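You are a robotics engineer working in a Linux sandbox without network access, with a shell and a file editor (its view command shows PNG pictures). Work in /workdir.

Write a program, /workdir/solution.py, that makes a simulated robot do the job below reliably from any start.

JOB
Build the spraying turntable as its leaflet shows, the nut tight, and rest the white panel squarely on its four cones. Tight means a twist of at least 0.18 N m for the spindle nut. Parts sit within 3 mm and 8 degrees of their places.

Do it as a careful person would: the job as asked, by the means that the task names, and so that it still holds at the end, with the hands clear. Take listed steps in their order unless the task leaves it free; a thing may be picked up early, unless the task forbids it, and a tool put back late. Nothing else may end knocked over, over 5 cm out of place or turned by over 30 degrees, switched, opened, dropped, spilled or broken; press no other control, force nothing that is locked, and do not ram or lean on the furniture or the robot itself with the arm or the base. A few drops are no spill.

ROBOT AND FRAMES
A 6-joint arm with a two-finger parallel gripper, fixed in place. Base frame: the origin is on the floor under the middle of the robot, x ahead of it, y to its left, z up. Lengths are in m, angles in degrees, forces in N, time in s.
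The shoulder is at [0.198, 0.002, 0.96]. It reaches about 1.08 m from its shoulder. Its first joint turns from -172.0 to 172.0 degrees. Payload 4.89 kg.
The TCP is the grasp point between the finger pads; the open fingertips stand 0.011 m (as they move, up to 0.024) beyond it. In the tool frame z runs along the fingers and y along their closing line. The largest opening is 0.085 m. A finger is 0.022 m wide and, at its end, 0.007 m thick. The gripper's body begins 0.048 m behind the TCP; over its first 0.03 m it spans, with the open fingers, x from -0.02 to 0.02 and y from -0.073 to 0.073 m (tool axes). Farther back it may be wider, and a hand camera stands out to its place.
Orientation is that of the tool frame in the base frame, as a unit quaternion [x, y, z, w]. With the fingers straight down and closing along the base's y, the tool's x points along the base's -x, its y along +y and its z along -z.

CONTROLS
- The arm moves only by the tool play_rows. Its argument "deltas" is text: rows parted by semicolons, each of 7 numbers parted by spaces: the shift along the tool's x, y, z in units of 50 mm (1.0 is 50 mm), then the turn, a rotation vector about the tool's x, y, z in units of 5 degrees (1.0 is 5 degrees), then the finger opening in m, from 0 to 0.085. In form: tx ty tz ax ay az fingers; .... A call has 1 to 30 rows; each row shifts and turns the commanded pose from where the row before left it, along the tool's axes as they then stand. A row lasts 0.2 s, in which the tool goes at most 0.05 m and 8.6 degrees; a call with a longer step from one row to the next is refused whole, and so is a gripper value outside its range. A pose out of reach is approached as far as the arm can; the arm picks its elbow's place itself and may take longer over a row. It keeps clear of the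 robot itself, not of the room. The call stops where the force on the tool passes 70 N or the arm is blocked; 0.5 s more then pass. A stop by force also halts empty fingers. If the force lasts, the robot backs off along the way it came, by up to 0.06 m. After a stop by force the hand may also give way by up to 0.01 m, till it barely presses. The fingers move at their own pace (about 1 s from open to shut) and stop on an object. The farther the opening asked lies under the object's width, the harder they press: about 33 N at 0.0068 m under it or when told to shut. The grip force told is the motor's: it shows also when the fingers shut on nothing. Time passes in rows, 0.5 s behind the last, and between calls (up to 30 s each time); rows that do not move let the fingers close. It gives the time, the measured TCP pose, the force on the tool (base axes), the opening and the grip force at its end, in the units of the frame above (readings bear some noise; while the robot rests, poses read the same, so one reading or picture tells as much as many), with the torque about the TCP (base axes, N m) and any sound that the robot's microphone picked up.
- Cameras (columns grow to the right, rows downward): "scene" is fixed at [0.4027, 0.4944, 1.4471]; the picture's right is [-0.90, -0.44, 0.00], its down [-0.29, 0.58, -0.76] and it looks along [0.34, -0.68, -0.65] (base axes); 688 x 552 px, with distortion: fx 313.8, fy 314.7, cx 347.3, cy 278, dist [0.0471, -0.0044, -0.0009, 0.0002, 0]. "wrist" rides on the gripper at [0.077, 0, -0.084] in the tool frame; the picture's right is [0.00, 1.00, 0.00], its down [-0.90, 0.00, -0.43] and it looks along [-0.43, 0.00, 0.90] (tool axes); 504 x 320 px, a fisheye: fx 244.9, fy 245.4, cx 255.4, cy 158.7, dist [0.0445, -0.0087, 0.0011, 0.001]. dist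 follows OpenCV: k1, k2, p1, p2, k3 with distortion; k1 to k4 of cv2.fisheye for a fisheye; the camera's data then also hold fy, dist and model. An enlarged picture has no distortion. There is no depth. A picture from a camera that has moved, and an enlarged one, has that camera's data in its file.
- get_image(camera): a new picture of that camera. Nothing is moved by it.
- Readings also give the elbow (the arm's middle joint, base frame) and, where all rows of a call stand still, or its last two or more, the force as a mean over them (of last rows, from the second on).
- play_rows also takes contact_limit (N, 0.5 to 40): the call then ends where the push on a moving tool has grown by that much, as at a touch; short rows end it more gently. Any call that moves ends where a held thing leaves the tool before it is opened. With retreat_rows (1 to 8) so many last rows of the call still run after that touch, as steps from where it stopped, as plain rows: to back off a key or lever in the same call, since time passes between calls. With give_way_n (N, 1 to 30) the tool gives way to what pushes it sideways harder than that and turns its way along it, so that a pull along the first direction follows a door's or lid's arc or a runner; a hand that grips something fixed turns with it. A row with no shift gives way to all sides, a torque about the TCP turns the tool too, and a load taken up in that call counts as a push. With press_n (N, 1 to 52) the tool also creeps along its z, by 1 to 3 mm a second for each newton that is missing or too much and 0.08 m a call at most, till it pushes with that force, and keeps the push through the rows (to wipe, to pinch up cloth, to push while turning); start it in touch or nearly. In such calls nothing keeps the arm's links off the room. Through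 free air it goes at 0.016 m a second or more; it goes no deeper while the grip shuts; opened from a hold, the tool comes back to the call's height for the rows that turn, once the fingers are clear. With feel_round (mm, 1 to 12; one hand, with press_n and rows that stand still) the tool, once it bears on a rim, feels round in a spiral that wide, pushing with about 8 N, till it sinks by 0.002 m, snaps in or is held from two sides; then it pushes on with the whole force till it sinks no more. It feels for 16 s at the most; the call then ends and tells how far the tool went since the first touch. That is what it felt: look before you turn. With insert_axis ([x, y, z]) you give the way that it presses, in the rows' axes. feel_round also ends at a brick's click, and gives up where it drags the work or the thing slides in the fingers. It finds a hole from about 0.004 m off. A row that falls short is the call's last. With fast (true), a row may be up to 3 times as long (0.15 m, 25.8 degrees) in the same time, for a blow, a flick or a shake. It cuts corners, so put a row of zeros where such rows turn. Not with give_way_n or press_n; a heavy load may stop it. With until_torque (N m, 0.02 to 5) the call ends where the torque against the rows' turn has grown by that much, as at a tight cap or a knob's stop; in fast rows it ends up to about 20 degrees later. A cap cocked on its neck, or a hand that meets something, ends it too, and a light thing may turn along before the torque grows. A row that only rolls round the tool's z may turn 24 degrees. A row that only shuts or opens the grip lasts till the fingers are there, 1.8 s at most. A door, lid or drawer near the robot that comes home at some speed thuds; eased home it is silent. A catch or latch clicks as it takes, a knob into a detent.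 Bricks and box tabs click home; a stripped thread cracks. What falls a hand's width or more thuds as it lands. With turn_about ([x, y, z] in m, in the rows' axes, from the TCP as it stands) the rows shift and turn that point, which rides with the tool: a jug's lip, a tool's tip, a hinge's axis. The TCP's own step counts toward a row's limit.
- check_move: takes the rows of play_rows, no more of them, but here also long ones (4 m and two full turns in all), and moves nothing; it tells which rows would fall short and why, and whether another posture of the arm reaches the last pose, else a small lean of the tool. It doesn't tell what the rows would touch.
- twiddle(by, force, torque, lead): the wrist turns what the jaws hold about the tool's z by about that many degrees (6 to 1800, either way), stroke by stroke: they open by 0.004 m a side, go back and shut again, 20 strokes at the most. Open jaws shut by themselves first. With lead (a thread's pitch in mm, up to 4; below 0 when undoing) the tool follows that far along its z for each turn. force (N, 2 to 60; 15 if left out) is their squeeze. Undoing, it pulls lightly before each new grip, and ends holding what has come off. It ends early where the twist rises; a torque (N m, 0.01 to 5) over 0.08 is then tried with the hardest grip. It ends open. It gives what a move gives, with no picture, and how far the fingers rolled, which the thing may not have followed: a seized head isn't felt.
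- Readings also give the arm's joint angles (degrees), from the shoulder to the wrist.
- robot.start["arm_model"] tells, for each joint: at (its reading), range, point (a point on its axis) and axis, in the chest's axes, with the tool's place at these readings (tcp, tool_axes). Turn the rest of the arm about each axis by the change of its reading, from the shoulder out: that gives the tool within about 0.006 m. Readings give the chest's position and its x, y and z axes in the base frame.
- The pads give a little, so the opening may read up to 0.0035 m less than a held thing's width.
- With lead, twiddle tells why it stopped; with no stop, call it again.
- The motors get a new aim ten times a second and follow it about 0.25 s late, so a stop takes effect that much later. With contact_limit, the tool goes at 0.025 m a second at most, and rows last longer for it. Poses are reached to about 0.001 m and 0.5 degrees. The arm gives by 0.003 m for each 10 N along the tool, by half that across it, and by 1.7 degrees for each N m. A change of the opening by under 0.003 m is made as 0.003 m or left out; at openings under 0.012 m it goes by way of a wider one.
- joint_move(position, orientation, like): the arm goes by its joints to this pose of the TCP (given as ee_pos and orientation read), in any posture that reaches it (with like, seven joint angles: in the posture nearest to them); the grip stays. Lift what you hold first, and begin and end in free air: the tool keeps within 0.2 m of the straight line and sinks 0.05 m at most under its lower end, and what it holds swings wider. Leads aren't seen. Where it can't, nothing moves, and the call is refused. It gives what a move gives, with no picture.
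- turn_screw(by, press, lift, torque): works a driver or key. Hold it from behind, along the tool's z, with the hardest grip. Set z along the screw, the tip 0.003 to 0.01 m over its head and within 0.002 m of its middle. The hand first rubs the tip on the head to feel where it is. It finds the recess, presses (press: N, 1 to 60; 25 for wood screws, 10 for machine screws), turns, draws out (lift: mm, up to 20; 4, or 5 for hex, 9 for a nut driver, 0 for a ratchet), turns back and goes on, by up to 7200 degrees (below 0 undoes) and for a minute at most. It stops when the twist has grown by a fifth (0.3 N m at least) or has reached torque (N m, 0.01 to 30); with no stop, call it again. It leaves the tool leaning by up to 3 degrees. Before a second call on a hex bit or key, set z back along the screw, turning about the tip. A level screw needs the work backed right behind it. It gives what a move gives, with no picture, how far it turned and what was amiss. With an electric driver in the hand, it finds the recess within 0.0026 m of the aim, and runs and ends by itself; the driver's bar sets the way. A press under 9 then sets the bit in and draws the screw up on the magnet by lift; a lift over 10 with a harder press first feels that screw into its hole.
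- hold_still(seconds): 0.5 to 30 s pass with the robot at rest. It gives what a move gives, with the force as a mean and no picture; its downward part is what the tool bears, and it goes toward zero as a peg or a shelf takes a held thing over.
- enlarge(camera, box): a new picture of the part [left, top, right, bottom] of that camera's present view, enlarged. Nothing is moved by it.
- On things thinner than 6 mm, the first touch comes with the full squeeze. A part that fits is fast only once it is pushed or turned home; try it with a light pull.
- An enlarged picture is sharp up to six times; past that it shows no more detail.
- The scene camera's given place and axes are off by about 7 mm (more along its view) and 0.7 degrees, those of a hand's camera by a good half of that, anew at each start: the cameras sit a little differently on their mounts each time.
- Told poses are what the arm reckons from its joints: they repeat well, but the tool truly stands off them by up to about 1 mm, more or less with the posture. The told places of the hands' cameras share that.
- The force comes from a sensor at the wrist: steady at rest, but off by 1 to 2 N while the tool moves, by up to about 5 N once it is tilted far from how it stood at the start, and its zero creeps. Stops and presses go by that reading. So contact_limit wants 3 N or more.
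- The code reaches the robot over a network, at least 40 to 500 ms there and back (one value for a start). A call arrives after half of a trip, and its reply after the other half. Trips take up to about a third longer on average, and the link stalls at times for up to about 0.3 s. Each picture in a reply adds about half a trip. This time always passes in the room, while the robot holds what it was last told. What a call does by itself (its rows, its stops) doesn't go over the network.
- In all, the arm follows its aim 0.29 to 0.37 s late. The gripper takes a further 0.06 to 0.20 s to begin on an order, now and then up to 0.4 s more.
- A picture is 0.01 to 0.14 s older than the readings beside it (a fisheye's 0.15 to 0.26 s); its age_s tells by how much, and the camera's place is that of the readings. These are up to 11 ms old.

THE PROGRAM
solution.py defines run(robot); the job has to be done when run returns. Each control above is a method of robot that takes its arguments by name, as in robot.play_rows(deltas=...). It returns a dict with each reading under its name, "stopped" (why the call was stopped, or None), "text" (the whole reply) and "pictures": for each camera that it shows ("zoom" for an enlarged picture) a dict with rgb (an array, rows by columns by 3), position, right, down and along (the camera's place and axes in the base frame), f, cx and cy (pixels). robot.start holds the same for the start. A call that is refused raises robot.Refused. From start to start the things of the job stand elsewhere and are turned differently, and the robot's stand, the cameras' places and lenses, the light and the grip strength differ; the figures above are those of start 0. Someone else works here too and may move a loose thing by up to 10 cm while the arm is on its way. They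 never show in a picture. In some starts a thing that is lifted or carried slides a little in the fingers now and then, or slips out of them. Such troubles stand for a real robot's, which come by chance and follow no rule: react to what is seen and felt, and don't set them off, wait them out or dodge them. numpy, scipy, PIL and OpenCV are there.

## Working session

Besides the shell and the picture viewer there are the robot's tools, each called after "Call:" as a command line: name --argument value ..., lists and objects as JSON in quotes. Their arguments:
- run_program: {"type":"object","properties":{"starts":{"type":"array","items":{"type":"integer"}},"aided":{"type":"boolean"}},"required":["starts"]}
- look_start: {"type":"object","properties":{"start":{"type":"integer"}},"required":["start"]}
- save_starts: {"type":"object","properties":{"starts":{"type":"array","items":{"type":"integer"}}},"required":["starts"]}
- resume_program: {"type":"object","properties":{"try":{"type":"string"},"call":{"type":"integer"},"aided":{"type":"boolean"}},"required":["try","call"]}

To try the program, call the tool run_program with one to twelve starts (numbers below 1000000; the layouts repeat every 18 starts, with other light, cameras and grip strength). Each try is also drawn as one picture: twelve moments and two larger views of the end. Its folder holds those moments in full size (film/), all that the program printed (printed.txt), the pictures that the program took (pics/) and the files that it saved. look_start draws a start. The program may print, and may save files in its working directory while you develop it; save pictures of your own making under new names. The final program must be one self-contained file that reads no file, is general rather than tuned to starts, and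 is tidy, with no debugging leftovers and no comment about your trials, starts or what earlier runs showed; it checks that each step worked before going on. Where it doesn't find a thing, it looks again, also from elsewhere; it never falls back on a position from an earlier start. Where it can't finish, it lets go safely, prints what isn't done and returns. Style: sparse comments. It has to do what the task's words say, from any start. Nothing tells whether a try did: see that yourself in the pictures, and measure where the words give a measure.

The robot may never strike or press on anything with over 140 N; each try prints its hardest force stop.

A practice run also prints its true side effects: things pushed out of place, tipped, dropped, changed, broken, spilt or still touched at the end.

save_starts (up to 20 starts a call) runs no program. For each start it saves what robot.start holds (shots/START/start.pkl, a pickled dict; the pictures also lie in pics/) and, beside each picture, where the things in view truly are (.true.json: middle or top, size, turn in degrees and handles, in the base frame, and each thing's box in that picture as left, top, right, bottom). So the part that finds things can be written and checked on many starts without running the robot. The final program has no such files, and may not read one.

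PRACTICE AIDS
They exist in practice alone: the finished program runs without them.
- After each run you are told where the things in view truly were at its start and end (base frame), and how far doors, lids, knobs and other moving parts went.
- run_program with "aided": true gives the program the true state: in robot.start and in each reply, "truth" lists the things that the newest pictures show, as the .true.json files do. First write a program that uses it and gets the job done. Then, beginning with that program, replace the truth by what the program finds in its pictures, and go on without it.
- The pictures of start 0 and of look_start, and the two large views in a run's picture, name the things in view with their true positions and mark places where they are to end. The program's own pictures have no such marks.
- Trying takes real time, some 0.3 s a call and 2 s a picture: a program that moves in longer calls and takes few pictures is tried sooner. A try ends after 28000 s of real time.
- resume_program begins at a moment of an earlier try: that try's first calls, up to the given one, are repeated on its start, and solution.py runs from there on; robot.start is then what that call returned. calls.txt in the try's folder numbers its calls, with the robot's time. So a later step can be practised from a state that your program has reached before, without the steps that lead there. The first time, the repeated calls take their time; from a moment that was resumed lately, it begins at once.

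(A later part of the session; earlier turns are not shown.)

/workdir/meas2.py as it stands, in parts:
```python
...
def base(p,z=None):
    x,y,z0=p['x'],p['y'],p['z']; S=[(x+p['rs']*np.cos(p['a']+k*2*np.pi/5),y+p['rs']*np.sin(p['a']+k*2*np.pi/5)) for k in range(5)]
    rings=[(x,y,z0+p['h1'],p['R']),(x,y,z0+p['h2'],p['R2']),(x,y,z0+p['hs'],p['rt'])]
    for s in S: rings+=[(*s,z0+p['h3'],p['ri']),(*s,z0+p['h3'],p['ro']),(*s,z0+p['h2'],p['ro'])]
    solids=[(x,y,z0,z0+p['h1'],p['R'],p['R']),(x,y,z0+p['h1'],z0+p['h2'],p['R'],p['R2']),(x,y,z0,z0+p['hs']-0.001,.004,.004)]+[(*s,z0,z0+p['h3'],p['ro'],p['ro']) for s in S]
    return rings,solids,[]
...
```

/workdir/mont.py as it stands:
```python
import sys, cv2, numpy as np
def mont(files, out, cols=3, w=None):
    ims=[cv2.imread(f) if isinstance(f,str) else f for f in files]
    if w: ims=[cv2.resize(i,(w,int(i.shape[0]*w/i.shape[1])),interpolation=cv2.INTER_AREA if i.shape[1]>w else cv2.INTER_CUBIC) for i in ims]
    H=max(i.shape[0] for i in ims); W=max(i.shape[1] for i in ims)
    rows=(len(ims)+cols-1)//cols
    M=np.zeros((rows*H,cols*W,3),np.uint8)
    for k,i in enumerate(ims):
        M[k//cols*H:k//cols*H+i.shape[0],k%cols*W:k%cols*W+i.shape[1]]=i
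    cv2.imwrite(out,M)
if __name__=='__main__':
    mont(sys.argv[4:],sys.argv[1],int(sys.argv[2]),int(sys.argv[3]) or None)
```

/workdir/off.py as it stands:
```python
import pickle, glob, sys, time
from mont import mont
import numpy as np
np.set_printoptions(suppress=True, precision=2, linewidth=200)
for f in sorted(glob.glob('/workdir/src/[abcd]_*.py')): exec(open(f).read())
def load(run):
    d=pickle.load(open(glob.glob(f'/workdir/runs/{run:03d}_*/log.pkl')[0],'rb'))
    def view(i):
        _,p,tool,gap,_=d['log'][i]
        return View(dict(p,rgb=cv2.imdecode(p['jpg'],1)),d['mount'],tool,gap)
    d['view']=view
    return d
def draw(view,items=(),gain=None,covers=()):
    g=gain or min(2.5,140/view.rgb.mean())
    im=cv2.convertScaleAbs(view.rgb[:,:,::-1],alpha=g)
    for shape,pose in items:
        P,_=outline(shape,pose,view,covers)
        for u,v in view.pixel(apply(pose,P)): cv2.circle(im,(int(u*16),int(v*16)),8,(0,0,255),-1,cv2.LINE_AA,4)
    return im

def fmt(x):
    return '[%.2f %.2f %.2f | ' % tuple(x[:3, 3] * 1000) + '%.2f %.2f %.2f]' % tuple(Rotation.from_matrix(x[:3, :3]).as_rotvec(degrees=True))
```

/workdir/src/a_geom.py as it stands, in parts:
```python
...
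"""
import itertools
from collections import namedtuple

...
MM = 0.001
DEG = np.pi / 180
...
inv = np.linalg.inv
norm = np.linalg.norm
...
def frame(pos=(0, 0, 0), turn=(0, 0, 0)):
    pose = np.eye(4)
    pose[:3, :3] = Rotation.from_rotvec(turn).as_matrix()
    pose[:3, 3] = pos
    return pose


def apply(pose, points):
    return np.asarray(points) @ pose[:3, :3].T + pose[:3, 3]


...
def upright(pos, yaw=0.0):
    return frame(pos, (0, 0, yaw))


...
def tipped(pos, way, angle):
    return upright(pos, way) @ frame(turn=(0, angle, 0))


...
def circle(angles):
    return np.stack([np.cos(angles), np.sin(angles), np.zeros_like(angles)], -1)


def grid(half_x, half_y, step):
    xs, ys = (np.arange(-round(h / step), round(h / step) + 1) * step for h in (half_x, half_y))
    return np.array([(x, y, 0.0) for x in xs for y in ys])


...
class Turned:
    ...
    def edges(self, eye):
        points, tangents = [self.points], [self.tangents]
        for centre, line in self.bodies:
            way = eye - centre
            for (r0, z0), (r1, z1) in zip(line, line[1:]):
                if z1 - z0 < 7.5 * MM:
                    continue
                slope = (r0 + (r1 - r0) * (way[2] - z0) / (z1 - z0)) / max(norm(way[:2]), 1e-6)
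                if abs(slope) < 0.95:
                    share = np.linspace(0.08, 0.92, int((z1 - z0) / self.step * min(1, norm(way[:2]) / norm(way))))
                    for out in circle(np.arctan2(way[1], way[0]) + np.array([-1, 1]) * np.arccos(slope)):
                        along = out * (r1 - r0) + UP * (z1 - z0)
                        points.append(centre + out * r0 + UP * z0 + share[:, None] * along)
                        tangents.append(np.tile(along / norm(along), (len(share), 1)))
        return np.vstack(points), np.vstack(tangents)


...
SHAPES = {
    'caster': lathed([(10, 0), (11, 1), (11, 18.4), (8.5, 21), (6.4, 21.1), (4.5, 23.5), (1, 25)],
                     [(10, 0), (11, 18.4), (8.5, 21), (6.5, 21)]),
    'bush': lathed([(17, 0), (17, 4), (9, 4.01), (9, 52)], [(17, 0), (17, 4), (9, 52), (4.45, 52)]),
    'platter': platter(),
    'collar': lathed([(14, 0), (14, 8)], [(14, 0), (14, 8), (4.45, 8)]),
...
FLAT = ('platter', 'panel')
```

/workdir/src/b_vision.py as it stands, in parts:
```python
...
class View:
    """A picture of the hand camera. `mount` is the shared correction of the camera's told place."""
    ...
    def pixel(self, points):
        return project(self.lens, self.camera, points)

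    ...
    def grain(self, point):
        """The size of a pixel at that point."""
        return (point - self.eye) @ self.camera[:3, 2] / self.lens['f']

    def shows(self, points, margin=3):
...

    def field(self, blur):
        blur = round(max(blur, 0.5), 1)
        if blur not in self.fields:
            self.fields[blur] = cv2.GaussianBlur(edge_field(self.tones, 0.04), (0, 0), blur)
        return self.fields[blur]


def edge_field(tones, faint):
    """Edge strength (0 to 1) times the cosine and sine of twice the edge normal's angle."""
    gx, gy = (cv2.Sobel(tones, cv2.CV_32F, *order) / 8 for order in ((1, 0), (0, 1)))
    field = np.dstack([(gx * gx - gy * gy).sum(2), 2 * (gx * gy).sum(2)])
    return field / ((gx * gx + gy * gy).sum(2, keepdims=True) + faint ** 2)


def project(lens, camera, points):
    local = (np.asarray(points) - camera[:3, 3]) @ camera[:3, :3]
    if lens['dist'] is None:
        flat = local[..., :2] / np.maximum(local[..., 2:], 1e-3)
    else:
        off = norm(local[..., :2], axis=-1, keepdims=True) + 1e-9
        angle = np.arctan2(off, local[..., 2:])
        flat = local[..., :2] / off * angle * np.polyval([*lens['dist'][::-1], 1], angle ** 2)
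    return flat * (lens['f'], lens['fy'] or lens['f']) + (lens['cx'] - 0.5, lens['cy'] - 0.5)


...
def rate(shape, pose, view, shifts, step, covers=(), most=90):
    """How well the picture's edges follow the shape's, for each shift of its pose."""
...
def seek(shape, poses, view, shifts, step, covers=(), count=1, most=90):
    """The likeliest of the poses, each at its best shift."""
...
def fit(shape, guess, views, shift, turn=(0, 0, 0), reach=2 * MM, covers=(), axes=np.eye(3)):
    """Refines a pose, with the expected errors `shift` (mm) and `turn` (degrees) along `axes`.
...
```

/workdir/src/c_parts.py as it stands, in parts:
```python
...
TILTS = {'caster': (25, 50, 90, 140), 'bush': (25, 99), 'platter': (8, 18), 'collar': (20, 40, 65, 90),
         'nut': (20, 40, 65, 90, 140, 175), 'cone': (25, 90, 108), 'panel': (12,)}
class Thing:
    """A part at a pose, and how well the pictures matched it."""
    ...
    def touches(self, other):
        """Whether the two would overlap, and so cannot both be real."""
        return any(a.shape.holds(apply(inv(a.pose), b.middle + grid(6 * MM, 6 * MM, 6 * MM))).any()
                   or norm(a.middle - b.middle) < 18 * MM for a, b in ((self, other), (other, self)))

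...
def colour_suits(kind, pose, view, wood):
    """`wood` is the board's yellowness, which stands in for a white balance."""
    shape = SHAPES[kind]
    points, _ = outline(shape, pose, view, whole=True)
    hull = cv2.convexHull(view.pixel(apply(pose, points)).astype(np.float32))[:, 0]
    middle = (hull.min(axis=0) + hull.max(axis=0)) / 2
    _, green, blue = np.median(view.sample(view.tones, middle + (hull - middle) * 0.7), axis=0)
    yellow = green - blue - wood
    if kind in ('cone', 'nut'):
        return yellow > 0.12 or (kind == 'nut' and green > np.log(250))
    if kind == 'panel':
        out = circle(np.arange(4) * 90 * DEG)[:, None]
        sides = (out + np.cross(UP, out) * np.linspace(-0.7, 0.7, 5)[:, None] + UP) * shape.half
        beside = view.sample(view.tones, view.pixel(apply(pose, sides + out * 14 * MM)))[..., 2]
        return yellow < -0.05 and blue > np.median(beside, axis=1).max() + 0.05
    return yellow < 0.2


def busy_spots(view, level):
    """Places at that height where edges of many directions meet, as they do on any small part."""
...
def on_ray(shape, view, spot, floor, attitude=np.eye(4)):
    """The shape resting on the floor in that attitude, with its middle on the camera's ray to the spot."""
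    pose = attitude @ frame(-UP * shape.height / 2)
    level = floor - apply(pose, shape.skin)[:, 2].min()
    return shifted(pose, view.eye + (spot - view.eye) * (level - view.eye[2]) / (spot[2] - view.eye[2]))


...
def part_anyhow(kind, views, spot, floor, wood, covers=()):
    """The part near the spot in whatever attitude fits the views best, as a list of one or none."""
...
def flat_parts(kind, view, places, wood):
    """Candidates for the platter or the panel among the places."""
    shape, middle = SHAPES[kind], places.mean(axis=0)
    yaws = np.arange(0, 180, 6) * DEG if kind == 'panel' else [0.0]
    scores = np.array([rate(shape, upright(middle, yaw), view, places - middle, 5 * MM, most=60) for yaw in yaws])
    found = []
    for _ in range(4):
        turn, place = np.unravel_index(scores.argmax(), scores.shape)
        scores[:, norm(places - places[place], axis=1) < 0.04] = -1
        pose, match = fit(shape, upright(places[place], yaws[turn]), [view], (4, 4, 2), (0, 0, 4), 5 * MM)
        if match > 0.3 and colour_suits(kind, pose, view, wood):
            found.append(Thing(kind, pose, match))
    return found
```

View /workdir/runs/010_start3/film.png

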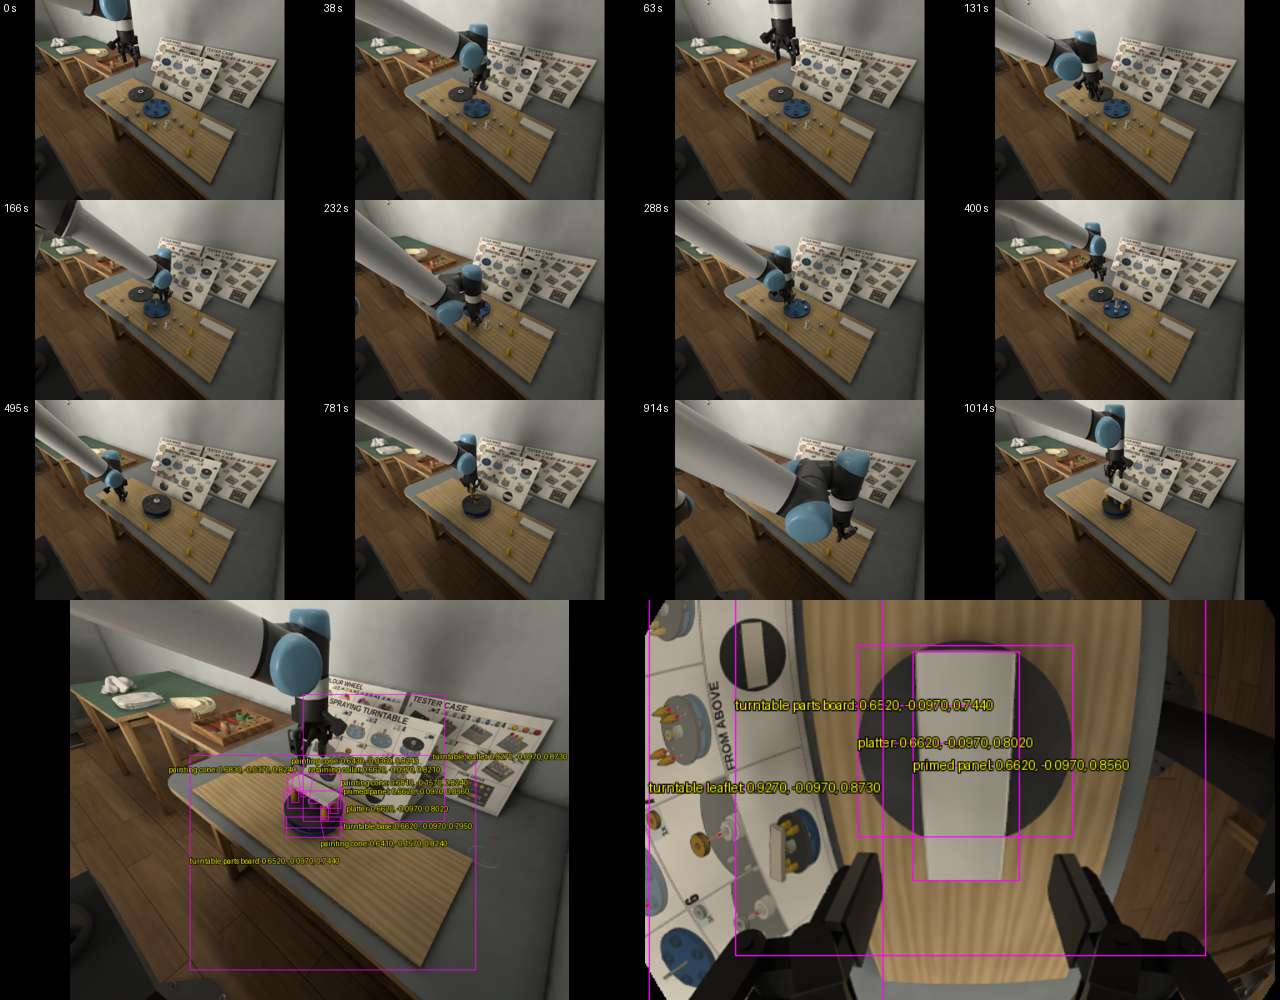

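```bash
cd /workdir && cat > nt.sh <<'E'
# usage: nt.sh run_dir  -> only the unusual lines of the notes
grep -v " check .*every row is in reach\|^ *[0-9.]* \(measure\|gripped\|hold \|near\|down\|sits\|held  \|platter\|examine #\)" /workdir/runs/$1/notes.txt | cut -c1-${2:-200}
E
sh nt.sh 010_start16 | head -90
```

```text
  37.1 BASE [711.6 -47.2 747.8 | 0.0 0.0 -0.2] [-2.8 -1.8 9.6 | 0.1 0.2 0.4] 0.4005 6 
  56.5 survey 
    caster [588.2 -175.0 747.8 | 0.0 0.0 0.0] 0.87 
    caster [707.3 -161.4 747.7 | 0.0 0.0 0.0] 0.86 
    caster [558.5 -95.9 747.9 | 0.0 0.0 0.0] 0.85 
    caster [563.2 -410.4 747.6 | 0.0 0.0 0.0] 0.66 
    bush [591.8 -19.1 748.4 | 0.0 0.0 0.0] 0.79 
    collar [612.2 168.7 748.5 | 0.0 0.0 0.0] 0.74 
    nut [562.5 78.5 747.6 | 0.0 0.0 0.0] 0.81 
    cone [590.8 -223.3 747.5 | 0.0 0.0 0.0] 0.85 
    cone [641.5 -392.9 747.5 | 0.0 0.0 0.0] 0.78 
    cone [548.6 -312.4 747.7 | 0.0 0.0 0.0] 0.71 
    cone [714.8 -322.9 747.3 | 0.0 0.0 0.0] 0.65 
    panel [810.6 -277.9 747.3 | 0.0 0.0 90.1] 0.54 
  56.5 hints 66 
    caster [758.6 -47.9 787.9 | -2.3 145.2 0.7] 0.64 
    caster [720.2 -101.5 787.1 | 22.0 148.6 -5.9] 0.60 
    caster [720.5 6.3 787.3 | -23.0 148.2 6.2] 0.57 
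    caster [892.3 71.1 746.9 | 3.5 50.9 -7.4] 0.54 
  91.0 examine 
    caster [770.4 -46.3 767.5 | 44.9 143.3 -12.4] 0.49 #1 v24
 103.8 examine 
    caster [727.9 -103.1 776.3 | 70.9 135.7 -18.5] 0.48 #3 v26
 116.4 examine 
    caster [727.8 11.0 775.3 | 60.2 142.7 -14.2] 0.48 #5 v28
 129.3 examine 
    caster [916.5 74.7 783.7 | -144.4 71.9 40.2] 0.33 #7 v30
 156.4 held SLID [1.0 0.1 -1.1 | 0.5 -0.0 0.0] 0.7437 0.0219 #12 v35
 293.3 survey 
    bush [591.5 -18.7 748.5 | 0.0 0.0 0.0] 0.91 
    collar [611.3 169.7 748.7 | 0.0 0.0 0.0] 0.68 
    nut [562.8 78.1 748.6 | 0.0 0.0 0.0] 0.70 
    cone [714.5 -322.4 747.6 | 0.0 0.0 0.0] 0.84 
    cone [590.6 -223.0 747.7 | 0.0 0.0 0.0] 0.80 
    cone [641.1 -392.4 747.8 | 0.0 0.0 0.0] 0.69 
    cone [548.3 -311.9 747.6 | 0.0 0.0 0.0] 0.66 
    panel [805.0 -277.8 749.6 | 0.0 0.0 92.9] 0.76 
 293.3 hints 51 
    caster [658.8 -82.3 766.4 | -5.0 9.5 55.3] 0.51 
    caster [891.0 -236.9 750.5 | 68.8 73.5 -64.9] 0.48 
    caster [820.4 -378.0 761.6 | -77.5 76.5 64.5] 0.43 
    caster [524.6 -189.0 769.2 | 124.7 87.0 -43.7] 0.41 
 320.3 examine 
    caster [660.6 -81.5 775.0 | 52.9 145.5 -12.4] 0.50 #29 v67
 320.3 SETBACK the caster cannot be reached 
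 341.5 survey 
    bush [591.8 -19.1 748.3 | 0.0 0.0 0.0] 0.77 
    collar [611.6 169.2 748.2 | 0.0 0.0 0.0] 0.63 
    nut [562.2 78.6 747.5 | 0.0 0.0 0.0] 0.82 
    cone [641.4 -392.6 747.6 | 0.0 0.0 0.0] 0.79 
    cone [590.7 -223.0 747.5 | 0.0 0.0 0.0] 0.78 
    cone [548.5 -312.1 747.7 | 0.0 0.0 0.0] 0.75 
    cone [714.7 -322.6 747.3 | 0.0 0.0 0.0] 0.65 
    panel [812.3 -277.7 749.1 | 0.0 0.0 92.7] 0.64 
 341.5 hints 57 
    caster [514.7 -200.9 751.1 | 1.5 87.0 -1.5] 0.56 
    caster [653.6 -82.3 786.1 | 0.7 148.0 -0.2] 0.56 
    caster [892.4 72.5 747.3 | 3.8 46.4 -8.9] 0.54 
    caster [894.1 146.7 750.6 | -65.8 72.1 65.1] 0.49 
 371.8 examine 
    caster [529.7 -201.8 753.3 | 161.5 14.3 -68.6] 0.38 #31 v84
 385.1 examine 
    caster [661.1 -81.9 768.5 | 76.9 122.6 -27.2] 0.41 #33 v86
 398.2 examine 
    caster [911.9 85.0 778.8 | 104.9 95.4 -45.6] 0.34 #35 v88
 411.4 examine 
 411.4 examine 
 432.2 survey 
    bush [591.6 -18.8 748.6 | 0.0 0.0 0.0] 0.90 
    collar [611.5 170.0 748.7 | 0.0 0.0 0.0] 0.71 
    nut [562.2 78.7 747.5 | 0.0 0.0 0.0] 0.81 
    cone [714.3 -322.5 747.5 | 0.0 0.0 0.0] 0.87 
    cone [590.3 -223.1 747.6 | 0.0 0.0 0.0] 0.81 
    cone [640.9 -392.5 747.7 | 0.0 0.0 0.0] 0.67 
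    cone [547.9 -312.0 747.6 | 0.0 0.0 0.0] 0.65 
    panel [810.9 -277.6 748.8 | 0.0 0.0 92.6] 0.65 
 432.2 hints 52 
    caster [660.7 -80.1 763.5 | 0.0 0.0 0.0] 0.54 
    caster [820.5 -378.3 760.8 | -78.4 76.0 65.1] 0.46 
    caster [891.7 -237.5 749.9 | 70.0 71.1 -67.8] 0.45 
    caster [886.4 152.0 759.8 | -60.2 123.0 25.3] 0.44 
 461.9 examine 
    caster [660.7 -81.7 774.8 | 45.1 147.6 -10.6] 0.51 #37 v107
 461.9 SETBACK the caster cannot be reached 
 484.0 survey 
    bush [591.9 -19.0 748.3 | 0.0 0.0 0.0] 0.78 
    collar [612.4 168.5 748.6 | 0.0 0.0 0.0] 0.79 
    nut [562.2 78.2 747.4 | 0.0 0.0 0.0] 0.81 
    cone [590.6 -222.7 747.5 | 0.0 0.0 0.0] 0.82 
    cone [641.2 -392.4 747.5 | 0.0 0.0 0.0] 0.81 
```

```bash
cd /workdir && cat > t6.py <<'E'
from off import *
d=load(10) if False else None
import pickle
def load2(name):
    d=pickle.load(open(f'/workdir/runs/{name}/log.pkl','rb'))
    def view(i):
        _,p,tool,gap,_=d['log'][i]
        return View(dict(p,rgb=cv2.imdecode(p['jpg'],1)),d['mount'],tool,gap)
    d['view']=view
    return d
d=load2('010_start16')
C=np.array([0.5195,-0.202,0.75])
ims=[]
for i in range(9,len(d['log'])):
    v=d['view'](i)
    if v.lens['dist'] is None and v.shows(C[None],25).all():
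        u=v.pixel(C).astype(int); r=int(0.03/v.grain(C))
        im=draw(v); im=cv2.copyMakeBorder(im,r,r,r,r,0)[u[1]:u[1]+2*r,u[0]:u[0]+2*r]
        im=cv2.resize(im,(300,300),interpolation=cv2.INTER_CUBIC); cv2.putText(im,str(i),(5,20),0,0.7,(0,255,255),2); ims.append(im)
print(len(ims))
d3=load2('010_start3')
ims=ims[:3]+[draw(d['view'](i)) for i in (84,85)]+['runs/010_start3/m%03d.jpg'%i for i in (1,2,44,45,46)]
mont(ims,'o.png',5,330)
E
python3 t6.py
```

```text
22
```

View /workdir/o.png

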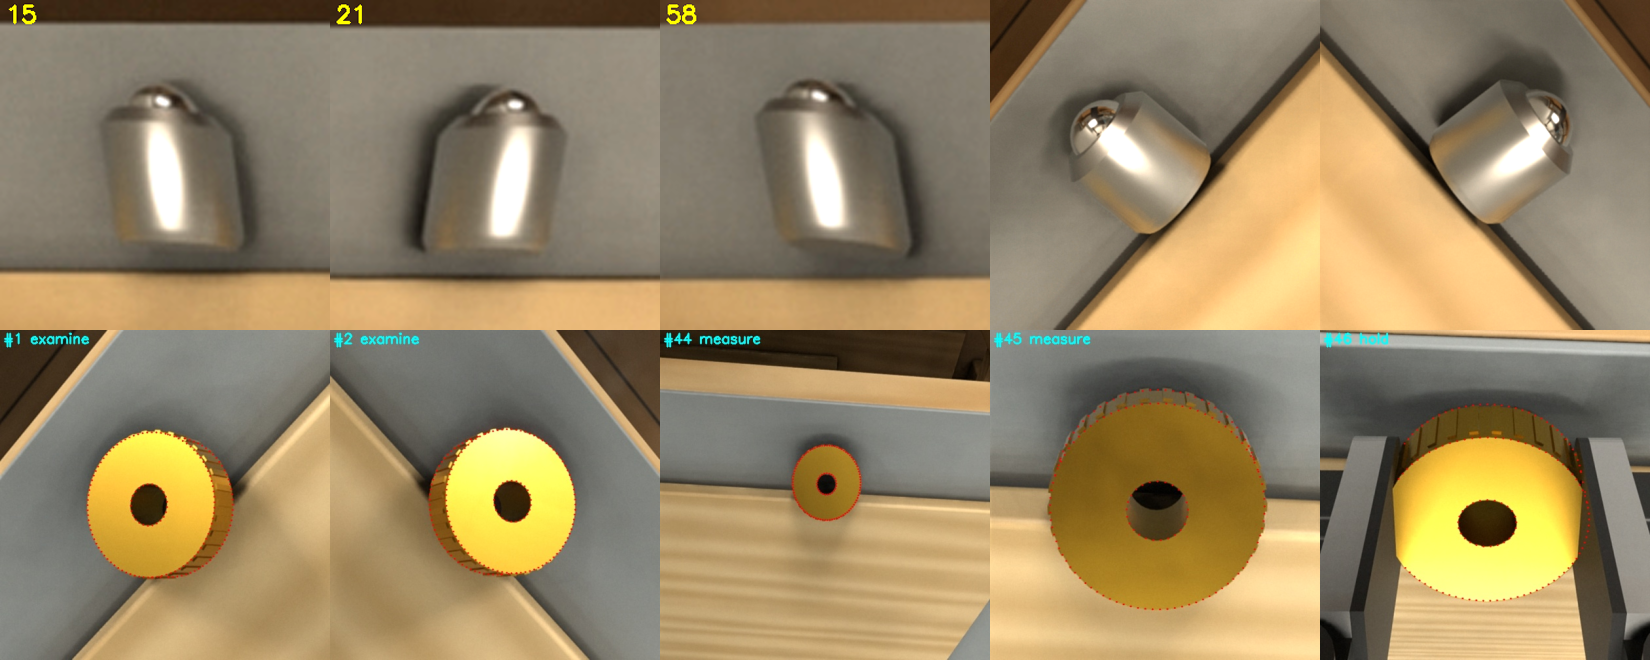

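```bash
cd /workdir && python3 - <<'E'
s=open('off.py').read()
s=s.replace("glob.glob(f'/workdir/runs/{run:03d}_*/log.pkl')[0]","glob.glob(f'/workdir/runs/{run}*/log.pkl')[0]")
open('off.py','w').write(s)
E
cat > t6.py <<'E'
from off import *
d=load('010_start16')
ims=[]
P=upright([0.742,0.203,0.748],np.pi/2); Q=upright([0.807,-0.277,0.748],93*DEG)
for i in range(9,24):
    v=d['view'](i)
    if v.lens['dist'] is not None:
        ims.append(draw(v,[(SHAPES['platter'],P),(SHAPES['panel'],Q)]))
        for k,p in (('platter',P),('panel',Q)):
            pose,m=fit(SHAPES[k],p,[v],(4,4,2),(0,0,4),5*MM)
            print(i,k,fmt(pose),m,m>0 and colour_suits(k,pose,v,d['wood']))
for i in (84,85):
    v=d['view'](i)
    p=tipped([0.532,-0.202,0.750],np.pi,np.pi/2)
pose,m=fit(SHAPES['caster'],p,[d['view'](84),d['view'](85)],(3,3,3),(8,8,8),2*MM); print(fmt(pose),m)
ims+=[draw(d['view'](i),[(SHAPES['caster'],pose)]) for i in (84,85)]
mont(ims,'o.png',3)
E
python3 t6.py
```

```text
9 platter [741.96 202.47 746.72 | 0.00 0.00 89.77] 0.8075145449800093 True
9 panel [810.89 -281.41 742.16 | 0.00 0.00 94.73] 0.6161837164510524 True
14 platter [742.47 203.14 747.58 | 0.00 0.00 89.91] 0.806025944623052 True
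14 panel [815.01 -287.17 736.01 | 0.00 0.00 93.33] 0.6514598387225368 True
19 platter [744.19 206.11 745.89 | 0.00 0.00 89.47] 0.7299504108217223 True
19 panel [805.60 -278.33 749.10 | 0.00 0.00 93.09] 0.7500049198213705 True
[532.59 -202.51 749.74 | -125.93 0.60 125.99] 0.6249876630092662
```

View /workdir/o.png

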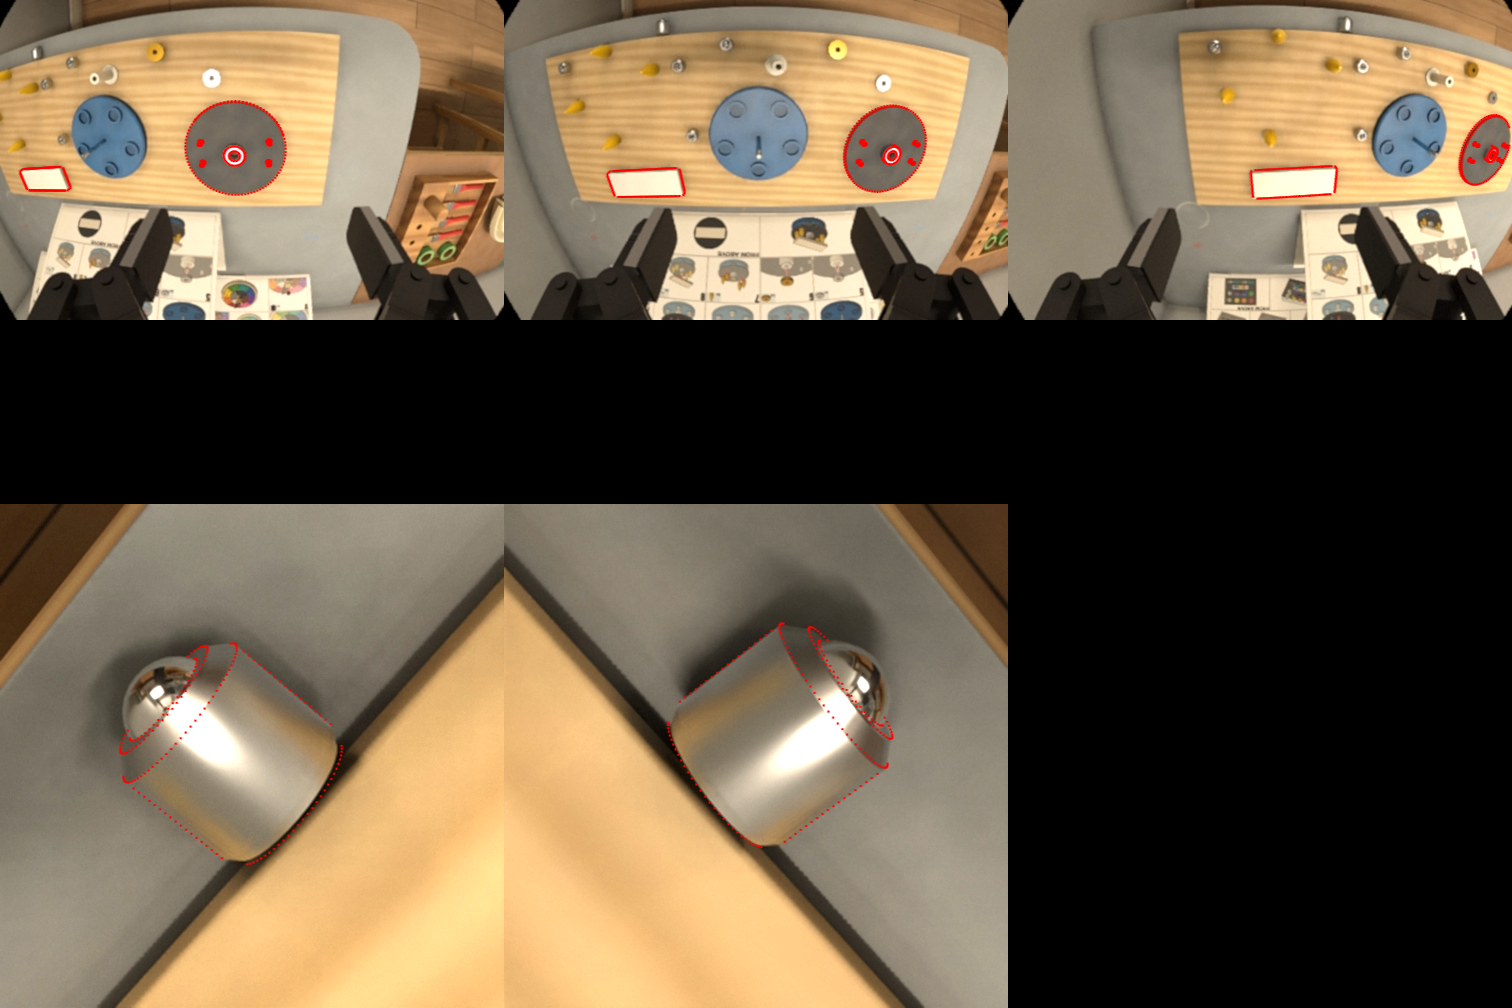

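```bash
cd /workdir && cat > t6.py <<'E'
from off import *
d=load('010_start16'); base=d['base']
for i,aside in ((9,0.32),(14,0),(19,-0.32)):
    v=d['view'](i)
    places = apply(base, grid(0.17, 0.17, 5 * MM) + (-0.02, aside, 0))
    places = places[norm(places - base[:3, 3], axis=1) > 0.1]
    for k in FLAT:
        t0=time.time()
        print(i,k,[(fmt(t.pose),round(t.match,2)) for t in flat_parts(k,v,places,d['wood'])],time.time()-t0)
v=d['view'](9); P=upright([0.742,0.203,0.748],0)
print(rate(SHAPES['platter'],P,v,np.zeros((1,3)),5*MM,most=60),fit(SHAPES['platter'],P,[v],(4,4,2),(0,0,4),5*MM)[1])
E
python3 t6.py
```

```text
9 platter [('[741.98 202.44 746.49 | 0.00 0.00 -0.25]', 0.48)] 0.13695120811462402
9 panel [] 1.3261470794677734
14 platter [('[519.59 -189.05 746.67 | 0.00 0.00 -2.32]', 0.35)] 0.1327345371246338
14 panel [] 1.036670446395874
19 platter [] 0.1575021743774414
19 panel [('[810.51 -277.89 747.29 | 0.00 0.00 90.06]', 0.54)] 1.3195621967315674
[0.5] 0.47687257251472337
```

```bash
cd /workdir && ls runs/010_start16/pics | head -30 | tr '\n' ' '; cat > t6.py <<'E'
from off import *
d=load('010_start16'); base=d['base']
for i in range(9,100):
    v=d['view'](i)
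    if v.lens['dist'] is None: continue
    aside=0.32*round(apply(inv(base),v.tool[:3,3])[1]/0.288)
    places = apply(base, grid(0.17, 0.17, 5 * MM) + (-0.02, aside, 0))
    places = places[norm(places - base[:3, 3], axis=1) > 0.1]
    for k in FLAT[:1]:
        print(i,k,[(fmt(t.pose),round(t.match,2)) for t in flat_parts(k,v,places,d['wood'])])
a=Thing('platter',upright([0.742,0.203,0.747])); b=Thing('panel',upright([0.81,-0.277,0.747],1.57))
print(a.touches(b))
E
python3 t6.py
```

```text
000_scene.json 000_scene.png 000_wrist.json 000_wrist.png 004_wrist.json 004_wrist.png 008_wrist.json 008_wrist.png 011_zoom.json 011_zoom.png 015_zoom.json 015_zoom.png 019_zoom.json 019_zoom.png 023_zoom.json 023_zoom.png 027_zoom.json 027_zoom.png 031_zoom.json 031_zoom.png 036_wrist.json 036_wrist.png 037_zoom.json 037_zoom.png 038_zoom.json 038_zoom.png 039_zoom.json 039_zoom.png 040_zoom.json 040_zoom.png 9 platter [('[741.98 202.44 746.49 | 0.00 0.00 -0.25]', 0.48)]
14 platter [('[519.59 -189.05 746.67 | 0.00 0.00 -2.32]', 0.35)]
19 platter []
52 platter [('[741.49 202.63 746.37 | 0.00 0.00 0.66]', 0.49)]
57 platter [('[590.23 -20.37 746.16 | 0.00 0.00 -3.67]', 0.31)]
62 platter []
69 platter []
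74 platter []
79 platter [('[741.66 202.59 746.31 | 0.00 0.00 1.85]', 0.47)]
92 platter [('[741.67 202.73 746.40 | 0.00 0.00 -2.87]', 0.49)]
97 platter []
False
```

```bash
cd /workdir && python3 - <<'E'
s=open('nt.sh').read()
s=s.replace("^ *[0-9.]* \\(","^ *[0-9][0-9.]* \\(")
open('nt.sh','w').write(s)
s=open('src/a_geom.py').read()
s=s.replace("""                if z1 - z0 < 7.5 * MM:
                    continue
                slope = (r0 + (r1 - r0) * (way[2] - z0) / (z1 - z0)) / max(norm(way[:2]), 1e-6)
                if abs(slope) < 0.95:
                    share = np.linspace(0.08, 0.92, int((z1 - z0) / self.step * min(1, norm(way[:2]) / norm(way))))
                    for out""","""                count = round(np.hypot(r1 - r0, z1 - z0) / self.step * norm(way[:2]) / norm(way))
                if z1 - z0 < 0.3 * MM or not count:
                    continue
                slope = (r0 + (r1 - r0) * (way[2] - z0) / (z1 - z0)) / norm(way[:2])
                if abs(slope) < 0.95:
                    share = (np.arange(count) + 0.5) / count
                    for out""")
s=s.replace("""[(10, 0), (11, 1), (11, 18.4), (8.5, 21), (6.4, 21.1), (4.5, 23.5), (1, 25)],
                     [(10, 0),""","""[(10, 0), (11, 1), (11, 18.4), (8.5, 21), (6.4, 21.1), (5.4, 22.7), (4, 23.8), (2.2, 24.65),
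                      (0.1, 25)], [(10, 0),""")
open('src/a_geom.py','w').write(s)
s=open('src/c_parts.py').read()
s=s.replace("""        pose, match = fit(shape, upright(places[place], yaws[turn]), [view], (4, 4, 2), (0, 0, 4), 5 * MM)
        if match > 0.3 and""","""        spins = np.arange(-4, 5, 2) if kind == 'panel' else np.arange(0, 180, 5)
        guess, = seek(shape, [upright(places[place], yaws[turn] + spin * DEG) for spin in spins], view,
                      grid(6 * MM, 6 * MM, 2 * MM), 2 * MM, most=150)
        pose, match = fit(shape, guess, [view], (4, 4, 1), (0, 0, 3), 3 * MM)
        if match > 0.4 and""")
open('src/c_parts.py','w').write(s)
E
cat > t6.py <<'E'
from off import *
d=load('010_start16'); base=d['base']
for i in range(9,80):
    v=d['view'](i)
    if v.lens['dist'] is None: continue
    aside=0.32*round(apply(inv(base),v.tool[:3,3])[1]/0.288)
    places = apply(base, grid(0.17, 0.17, 5 * MM) + (-0.02, aside, 0))
    places = places[norm(places - base[:3, 3], axis=1) > 0.1]
    for k in FLAT:
        f=[(fmt(t.pose),round(t.match,2)) for t in flat_parts(k,v,places,d['wood'])]
        if f: print(i,k,f)
C=np.array([0.5195,-0.202,0.75]); T=tipped([0.532,-0.202,0.750],np.pi,np.pi/2); sh=SHAPES['caster']
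for i in list(range(9,24))+list(range(52,84)):
    v=d['view'](i)
    if v.lens['dist'] is not None: continue
    for s in busy_spots(v,base[2,3]+0.012):
        if norm((s-C)[:2])<0.03:
            t0=time.time()
            r=part_anyhow('caster',[v],s,base[2,3]-0.009,d['wood'])
            print(i,(s-C).round(3)*1000,[(fmt(t.pose),round(t.match,2)) for t in r],'true %.2f'%fit(sh,T,[v],(3,3,3),(8,8,8))[1],'%.1fs'%(time.time()-t0))
vs=[d['view'](84),d['view'](85)]
r=part_anyhow('caster',vs,C+(0.005,0,0),base[2,3]-0.009,d['wood'])
print([(fmt(t.pose),round(t.match,2)) for t in r],'true %.2f'%fit(sh,T,vs,(3,3,3),(8,8,8))[1])
E
python3 t6.py
```

```text
9 platter [('[741.95 202.47 746.81 | 0.00 0.00 89.75]', 0.8)]
19 panel [('[805.78 -278.29 748.85 | 0.00 0.00 93.11]', 0.75)]
52 platter [('[741.47 202.62 746.63 | 0.00 0.00 89.76]', 0.79)]
62 panel [('[811.17 -277.42 748.44 | 0.00 0.00 92.51]', 0.64)]
69 panel [('[805.26 -278.07 749.41 | 0.00 0.00 93.09]', 0.75)]
79 platter [('[741.60 202.64 746.77 | 0.00 0.00 89.85]', 0.8)]
15 [-8.  2. 10.] [('[524.09 -192.39 759.61 | 124.16 81.14 -49.85]', 0.4)] true 0.61 0.5s
15 [11.  6. 10.] [('[521.84 -206.22 758.47 | -104.69 95.92 45.11]', 0.39)] true 0.61 0.5s
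21 [-8. -2. 10.] [('[525.88 -209.98 760.15 | -153.57 47.63 52.22]', 0.38)] true 0.61 0.4s
21 [12. -4. 10.] [('[517.79 -209.42 760.13 | -13.15 142.04 4.46]', 0.33)] true 0.61 0.5s
58 [-7.  3. 10.] [('[522.78 -192.76 760.62 | 123.98 85.92 -45.25]', 0.41)] true 0.68 0.6s
58 [14. 12. 10.] [('[522.84 -192.60 760.68 | 123.64 85.87 -45.52]', 0.44)] true 0.68 0.5s
64 [14. -4. 10.] [('[518.76 -207.68 761.96 | -30.52 139.40 10.46]', 0.38)] true 0.59 0.6s
71 [-9. -2. 10.] [('[522.71 -217.80 749.54 | -80.37 66.78 74.66]', 0.41)] true 0.59 0.5s
71 [12. -4. 10.] [('[516.98 -209.20 761.56 | -35.26 136.49 12.76]', 0.4)] true 0.59 0.5s
75 [-8.  2. 10.] [('[521.27 -206.71 759.49 | -86.10 112.90 34.03]', 0.39)] true 0.64 0.5s
75 [11.  6. 10.] [('[522.06 -206.15 758.90 | -104.31 95.38 45.73]', 0.39)] true 0.64 0.5s
[('[529.98 -202.10 753.46 | 162.03 11.47 -69.80]', 0.4)] true 0.61
```

```bash
cd /workdir && cat > t6.py <<'E'
from off import *
d=load('010_start16'); base=d['base']
C=np.array([0.5195,-0.202,0.75]); T=tipped([0.532,-0.202,0.750],np.pi,np.pi/2); sh=SHAPES['caster']
ims=[]
for i in (15,21,58,84,85):
    v=d['view'](i); T2=fit(sh,T,[v],(3,3,3),(8,8,8))[0]
    for step in (1.6*MM,1.0*MM):
        G=grid(0.016,0.016,step); R=[]
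        for a in TILTS['caster']:
            for w in range(0,360,12):
                p=on_ray(sh,v,C+(0.005,0.004,0),base[2,3]-0.009,frame(turn=circle(w*DEG)*a*DEG))
                s=rate(sh,p,v,G,step,most=60); R.append((s.max(),a,w))
        R.sort(reverse=True)
        k=[j for j,r in enumerate(R) if r[1]==90 and abs(r[2]-270)<=12]
        print(i,step,'true rate %.2f'%rate(sh,T2,v,np.zeros((1,3)),step,most=60)[0],[(j,round(R[j][0],2)) for j in k],[(round(r[0],2),r[1],r[2]) for r in R[:4]])
    f=v.field(0.5); im=np.clip(norm(f,axis=2)*255,0,255).astype(np.uint8)
    u=v.pixel(C).astype(int); r=int(0.025/v.grain(C))
    im=cv2.copyMakeBorder(cv2.cvtColor(im,cv2.COLOR_GRAY2BGR),r,r,r,r,0)[u[1]:u[1]+2*r,u[0]:u[0]+2*r]
    ims.append(cv2.resize(im,(300,300)))
mont(ims,'o.png',5)
E
python3 t6.py | sed 's/np.float32//g'
```

```text
15 0.0016 true rate 0.44 [(6, np.float64(0.41)), (79, np.float64(0.29))] [(np.float64(0.46), 140, 312), (np.float64(0.45), 140, 180), (np.float64(0.45), 140, 300), (np.float64(0.43), 140, 324)]
15 0.001 true rate 0.51 [(3, np.float64(0.47)), (70, np.float64(0.32))] [(np.float64(0.5), 140, 312), (np.float64(0.49), 140, 300), (np.float64(0.47), 140, 180), (np.float64(0.47), 90, 264)]
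21 0.0016 true rate 0.38 [(24, np.float64(0.38)), (30, np.float64(0.37))] [(np.float64(0.52), 140, 252), (np.float64(0.52), 140, 240), (np.float64(0.5), 140, 108), (np.float64(0.49), 140, 120)]
21 0.001 true rate 0.45 [(20, np.float64(0.43)), (39, np.float64(0.37))] [(np.float64(0.56), 140, 252), (np.float64(0.54), 140, 108), (np.float64(0.53), 140, 240), (np.float64(0.53), 140, 120)]
58 0.0016 true rate 0.42 [(19, np.float64(0.38)), (50, np.float64(0.32))] [(np.float64(0.47), 140, 324), (np.float64(0.46), 140, 336), (np.float64(0.45), 140, 312), (np.float64(0.45), 140, 300)]
58 0.001 true rate 0.49 [(9, np.float64(0.43)), (30, np.float64(0.37))] [(np.float64(0.5), 140, 336), (np.float64(0.49), 140, 324), (np.float64(0.49), 140, 312), (np.float64(0.48), 140, 168)]
84 0.0016 true rate 0.21 [(24, np.float64(0.17)), (56, np.float64(0.14))] [(np.float64(0.27), 140, 276), (np.float64(0.25), 140, 264), (np.float64(0.24), 140, 252), (np.float64(0.24), 140, 288)]
84 0.001 true rate 0.30 [(19, np.float64(0.2)), (54, np.float64(0.16))] [(np.float64(0.3), 140, 288), (np.float64(0.3), 140, 276), (np.float64(0.28), 140, 264), (np.float64(0.27), 140, 252)]
85 0.0016 true rate 0.22 [(93, np.float64(0.14)), (101, np.float64(0.12))] [(np.float64(0.29), 140, 144), (np.float64(0.26), 140, 132), (np.float64(0.26), 140, 120), (np.float64(0.25), 140, 156)]
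85 0.001 true rate 0.33 [(8, np.float64(0.26)), (93, np.float64(0.16))] [(np.float64(0.31), 140, 144), (np.float64(0.31), 140, 132), (np.float64(0.29), 140, 252), (np.float64(0.29), 140, 156)]
```

View /workdir/o.png

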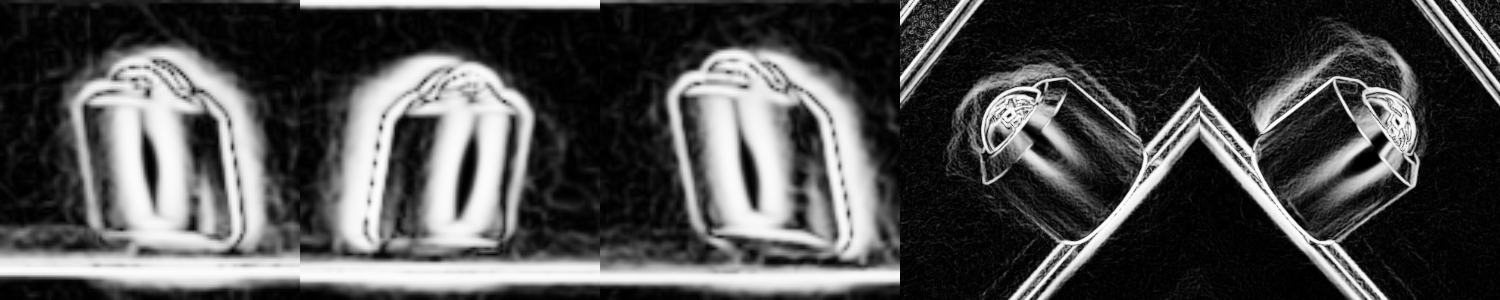

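```bash
cd /workdir && python3 - <<'E'
s=open('src/b_vision.py').read()
s=s.replace("""        if blur not in self.fields:
            self.fields[blur] = cv2.GaussianBlur(edge_field(self.tones, 0.04), (0, 0), blur)
        return self.fields[blur]
""","""        if blur not in self.fields:
            self.fields[blur] = cv2.GaussianBlur(self.edges, (0, 0), blur)
        return self.fields[blur]
""")
s=s.replace("""    def field(self, blur):""","""    @functools.cached_property
    def edges(self):
        return edge_field(self.tones, 0.02, sharp=True)

    def field(self, blur):""")
a=s.index("def edge_field"); b=s.index("def project")
s=s[:a]+'''def edge_field(tones, faint, sharp=False):
    """Edge strength (0 to 1) times the cosine and sine of twice the edge normal's angle."""
    gx, gy = (cv2.Sobel(tones, cv2.CV_32F, *order) / 8 for order in ((1, 0), (0, 1)))
    twice = np.arctan2(2 * (gx * gy).sum(2), (gx * gx - gy * gy).sum(2))
    slope = np.sqrt((gx * gx + gy * gy).sum(2))
    if sharp:
        pixels = np.dstack(np.indices(slope.shape, np.float32)[::-1])
        across = 2.5 * circle(twice / 2)[..., :2]
        beside = [cv2.remap(slope, pixels + way, None, cv2.INTER_LINEAR) for way in (across, -across)]
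        slope = np.maximum(slope - np.mean(beside, axis=0), 0)
    return circle(twice)[..., :2] * (slope ** 2 / (slope ** 2 + faint ** 2))[..., None]


'''+s[b:]
open('src/b_vision.py','w').write(s)
s=open('src/a_geom.py').read()
s=s.replace("import itertools\n","import functools\nimport itertools\n")
open('src/a_geom.py','w').write(s)
E
python3 t6.py | sed 's/np.float..//g'
```

```text
15 0.0016 true rate 0.31 [(1, (0.26)), (29, (0.18))] [((0.27), 140, 180), ((0.26), 90, 264), ((0.25), 140, 348), ((0.25), 140, 12)]
15 0.001 true rate 0.40 [(1, (0.31)), (50, (0.19))] [((0.32), 140, 60), ((0.31), 90, 264), ((0.29), 140, 12), ((0.28), 140, 180)]
21 0.0016 true rate 0.29 [(35, (0.2)), (37, (0.2))] [((0.28), 140, 216), ((0.27), 140, 240), ((0.26), 140, 108), ((0.26), 140, 204)]
21 0.001 true rate 0.37 [(21, (0.26)), (30, (0.24))] [((0.33), 140, 216), ((0.33), 140, 168), ((0.31), 140, 120), ((0.3), 140, 252)]
58 0.0016 true rate 0.32 [(1, (0.27)), (10, (0.23))] [((0.27), 140, 60), ((0.27), 90, 264), ((0.27), 140, 48), ((0.26), 140, 192)]
58 0.001 true rate 0.41 [(0, (0.33)), (20, (0.24))] [((0.33), 90, 264), ((0.31), 140, 48), ((0.31), 140, 60), ((0.29), 140, 180)]
84 0.0016 true rate 0.14 [(3, (0.11)), (19, (0.08))] [((0.12), 140, 276), ((0.12), 140, 288), ((0.12), 140, 264), ((0.11), 90, 264)]
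84 0.001 true rate 0.21 [(2, (0.13)), (22, (0.1))] [((0.16), 140, 288), ((0.15), 140, 276), ((0.13), 90, 264), ((0.13), 140, 264)]
85 0.0016 true rate 0.15 [(16, (0.09)), (45, (0.08))] [((0.13), 140, 108), ((0.12), 140, 252), ((0.12), 90, 84), ((0.11), 140, 96)]
85 0.001 true rate 0.23 [(0, (0.17)), (20, (0.1))] [((0.17), 90, 264), ((0.16), 140, 252), ((0.14), 140, 108), ((0.14), 90, 84)]
```

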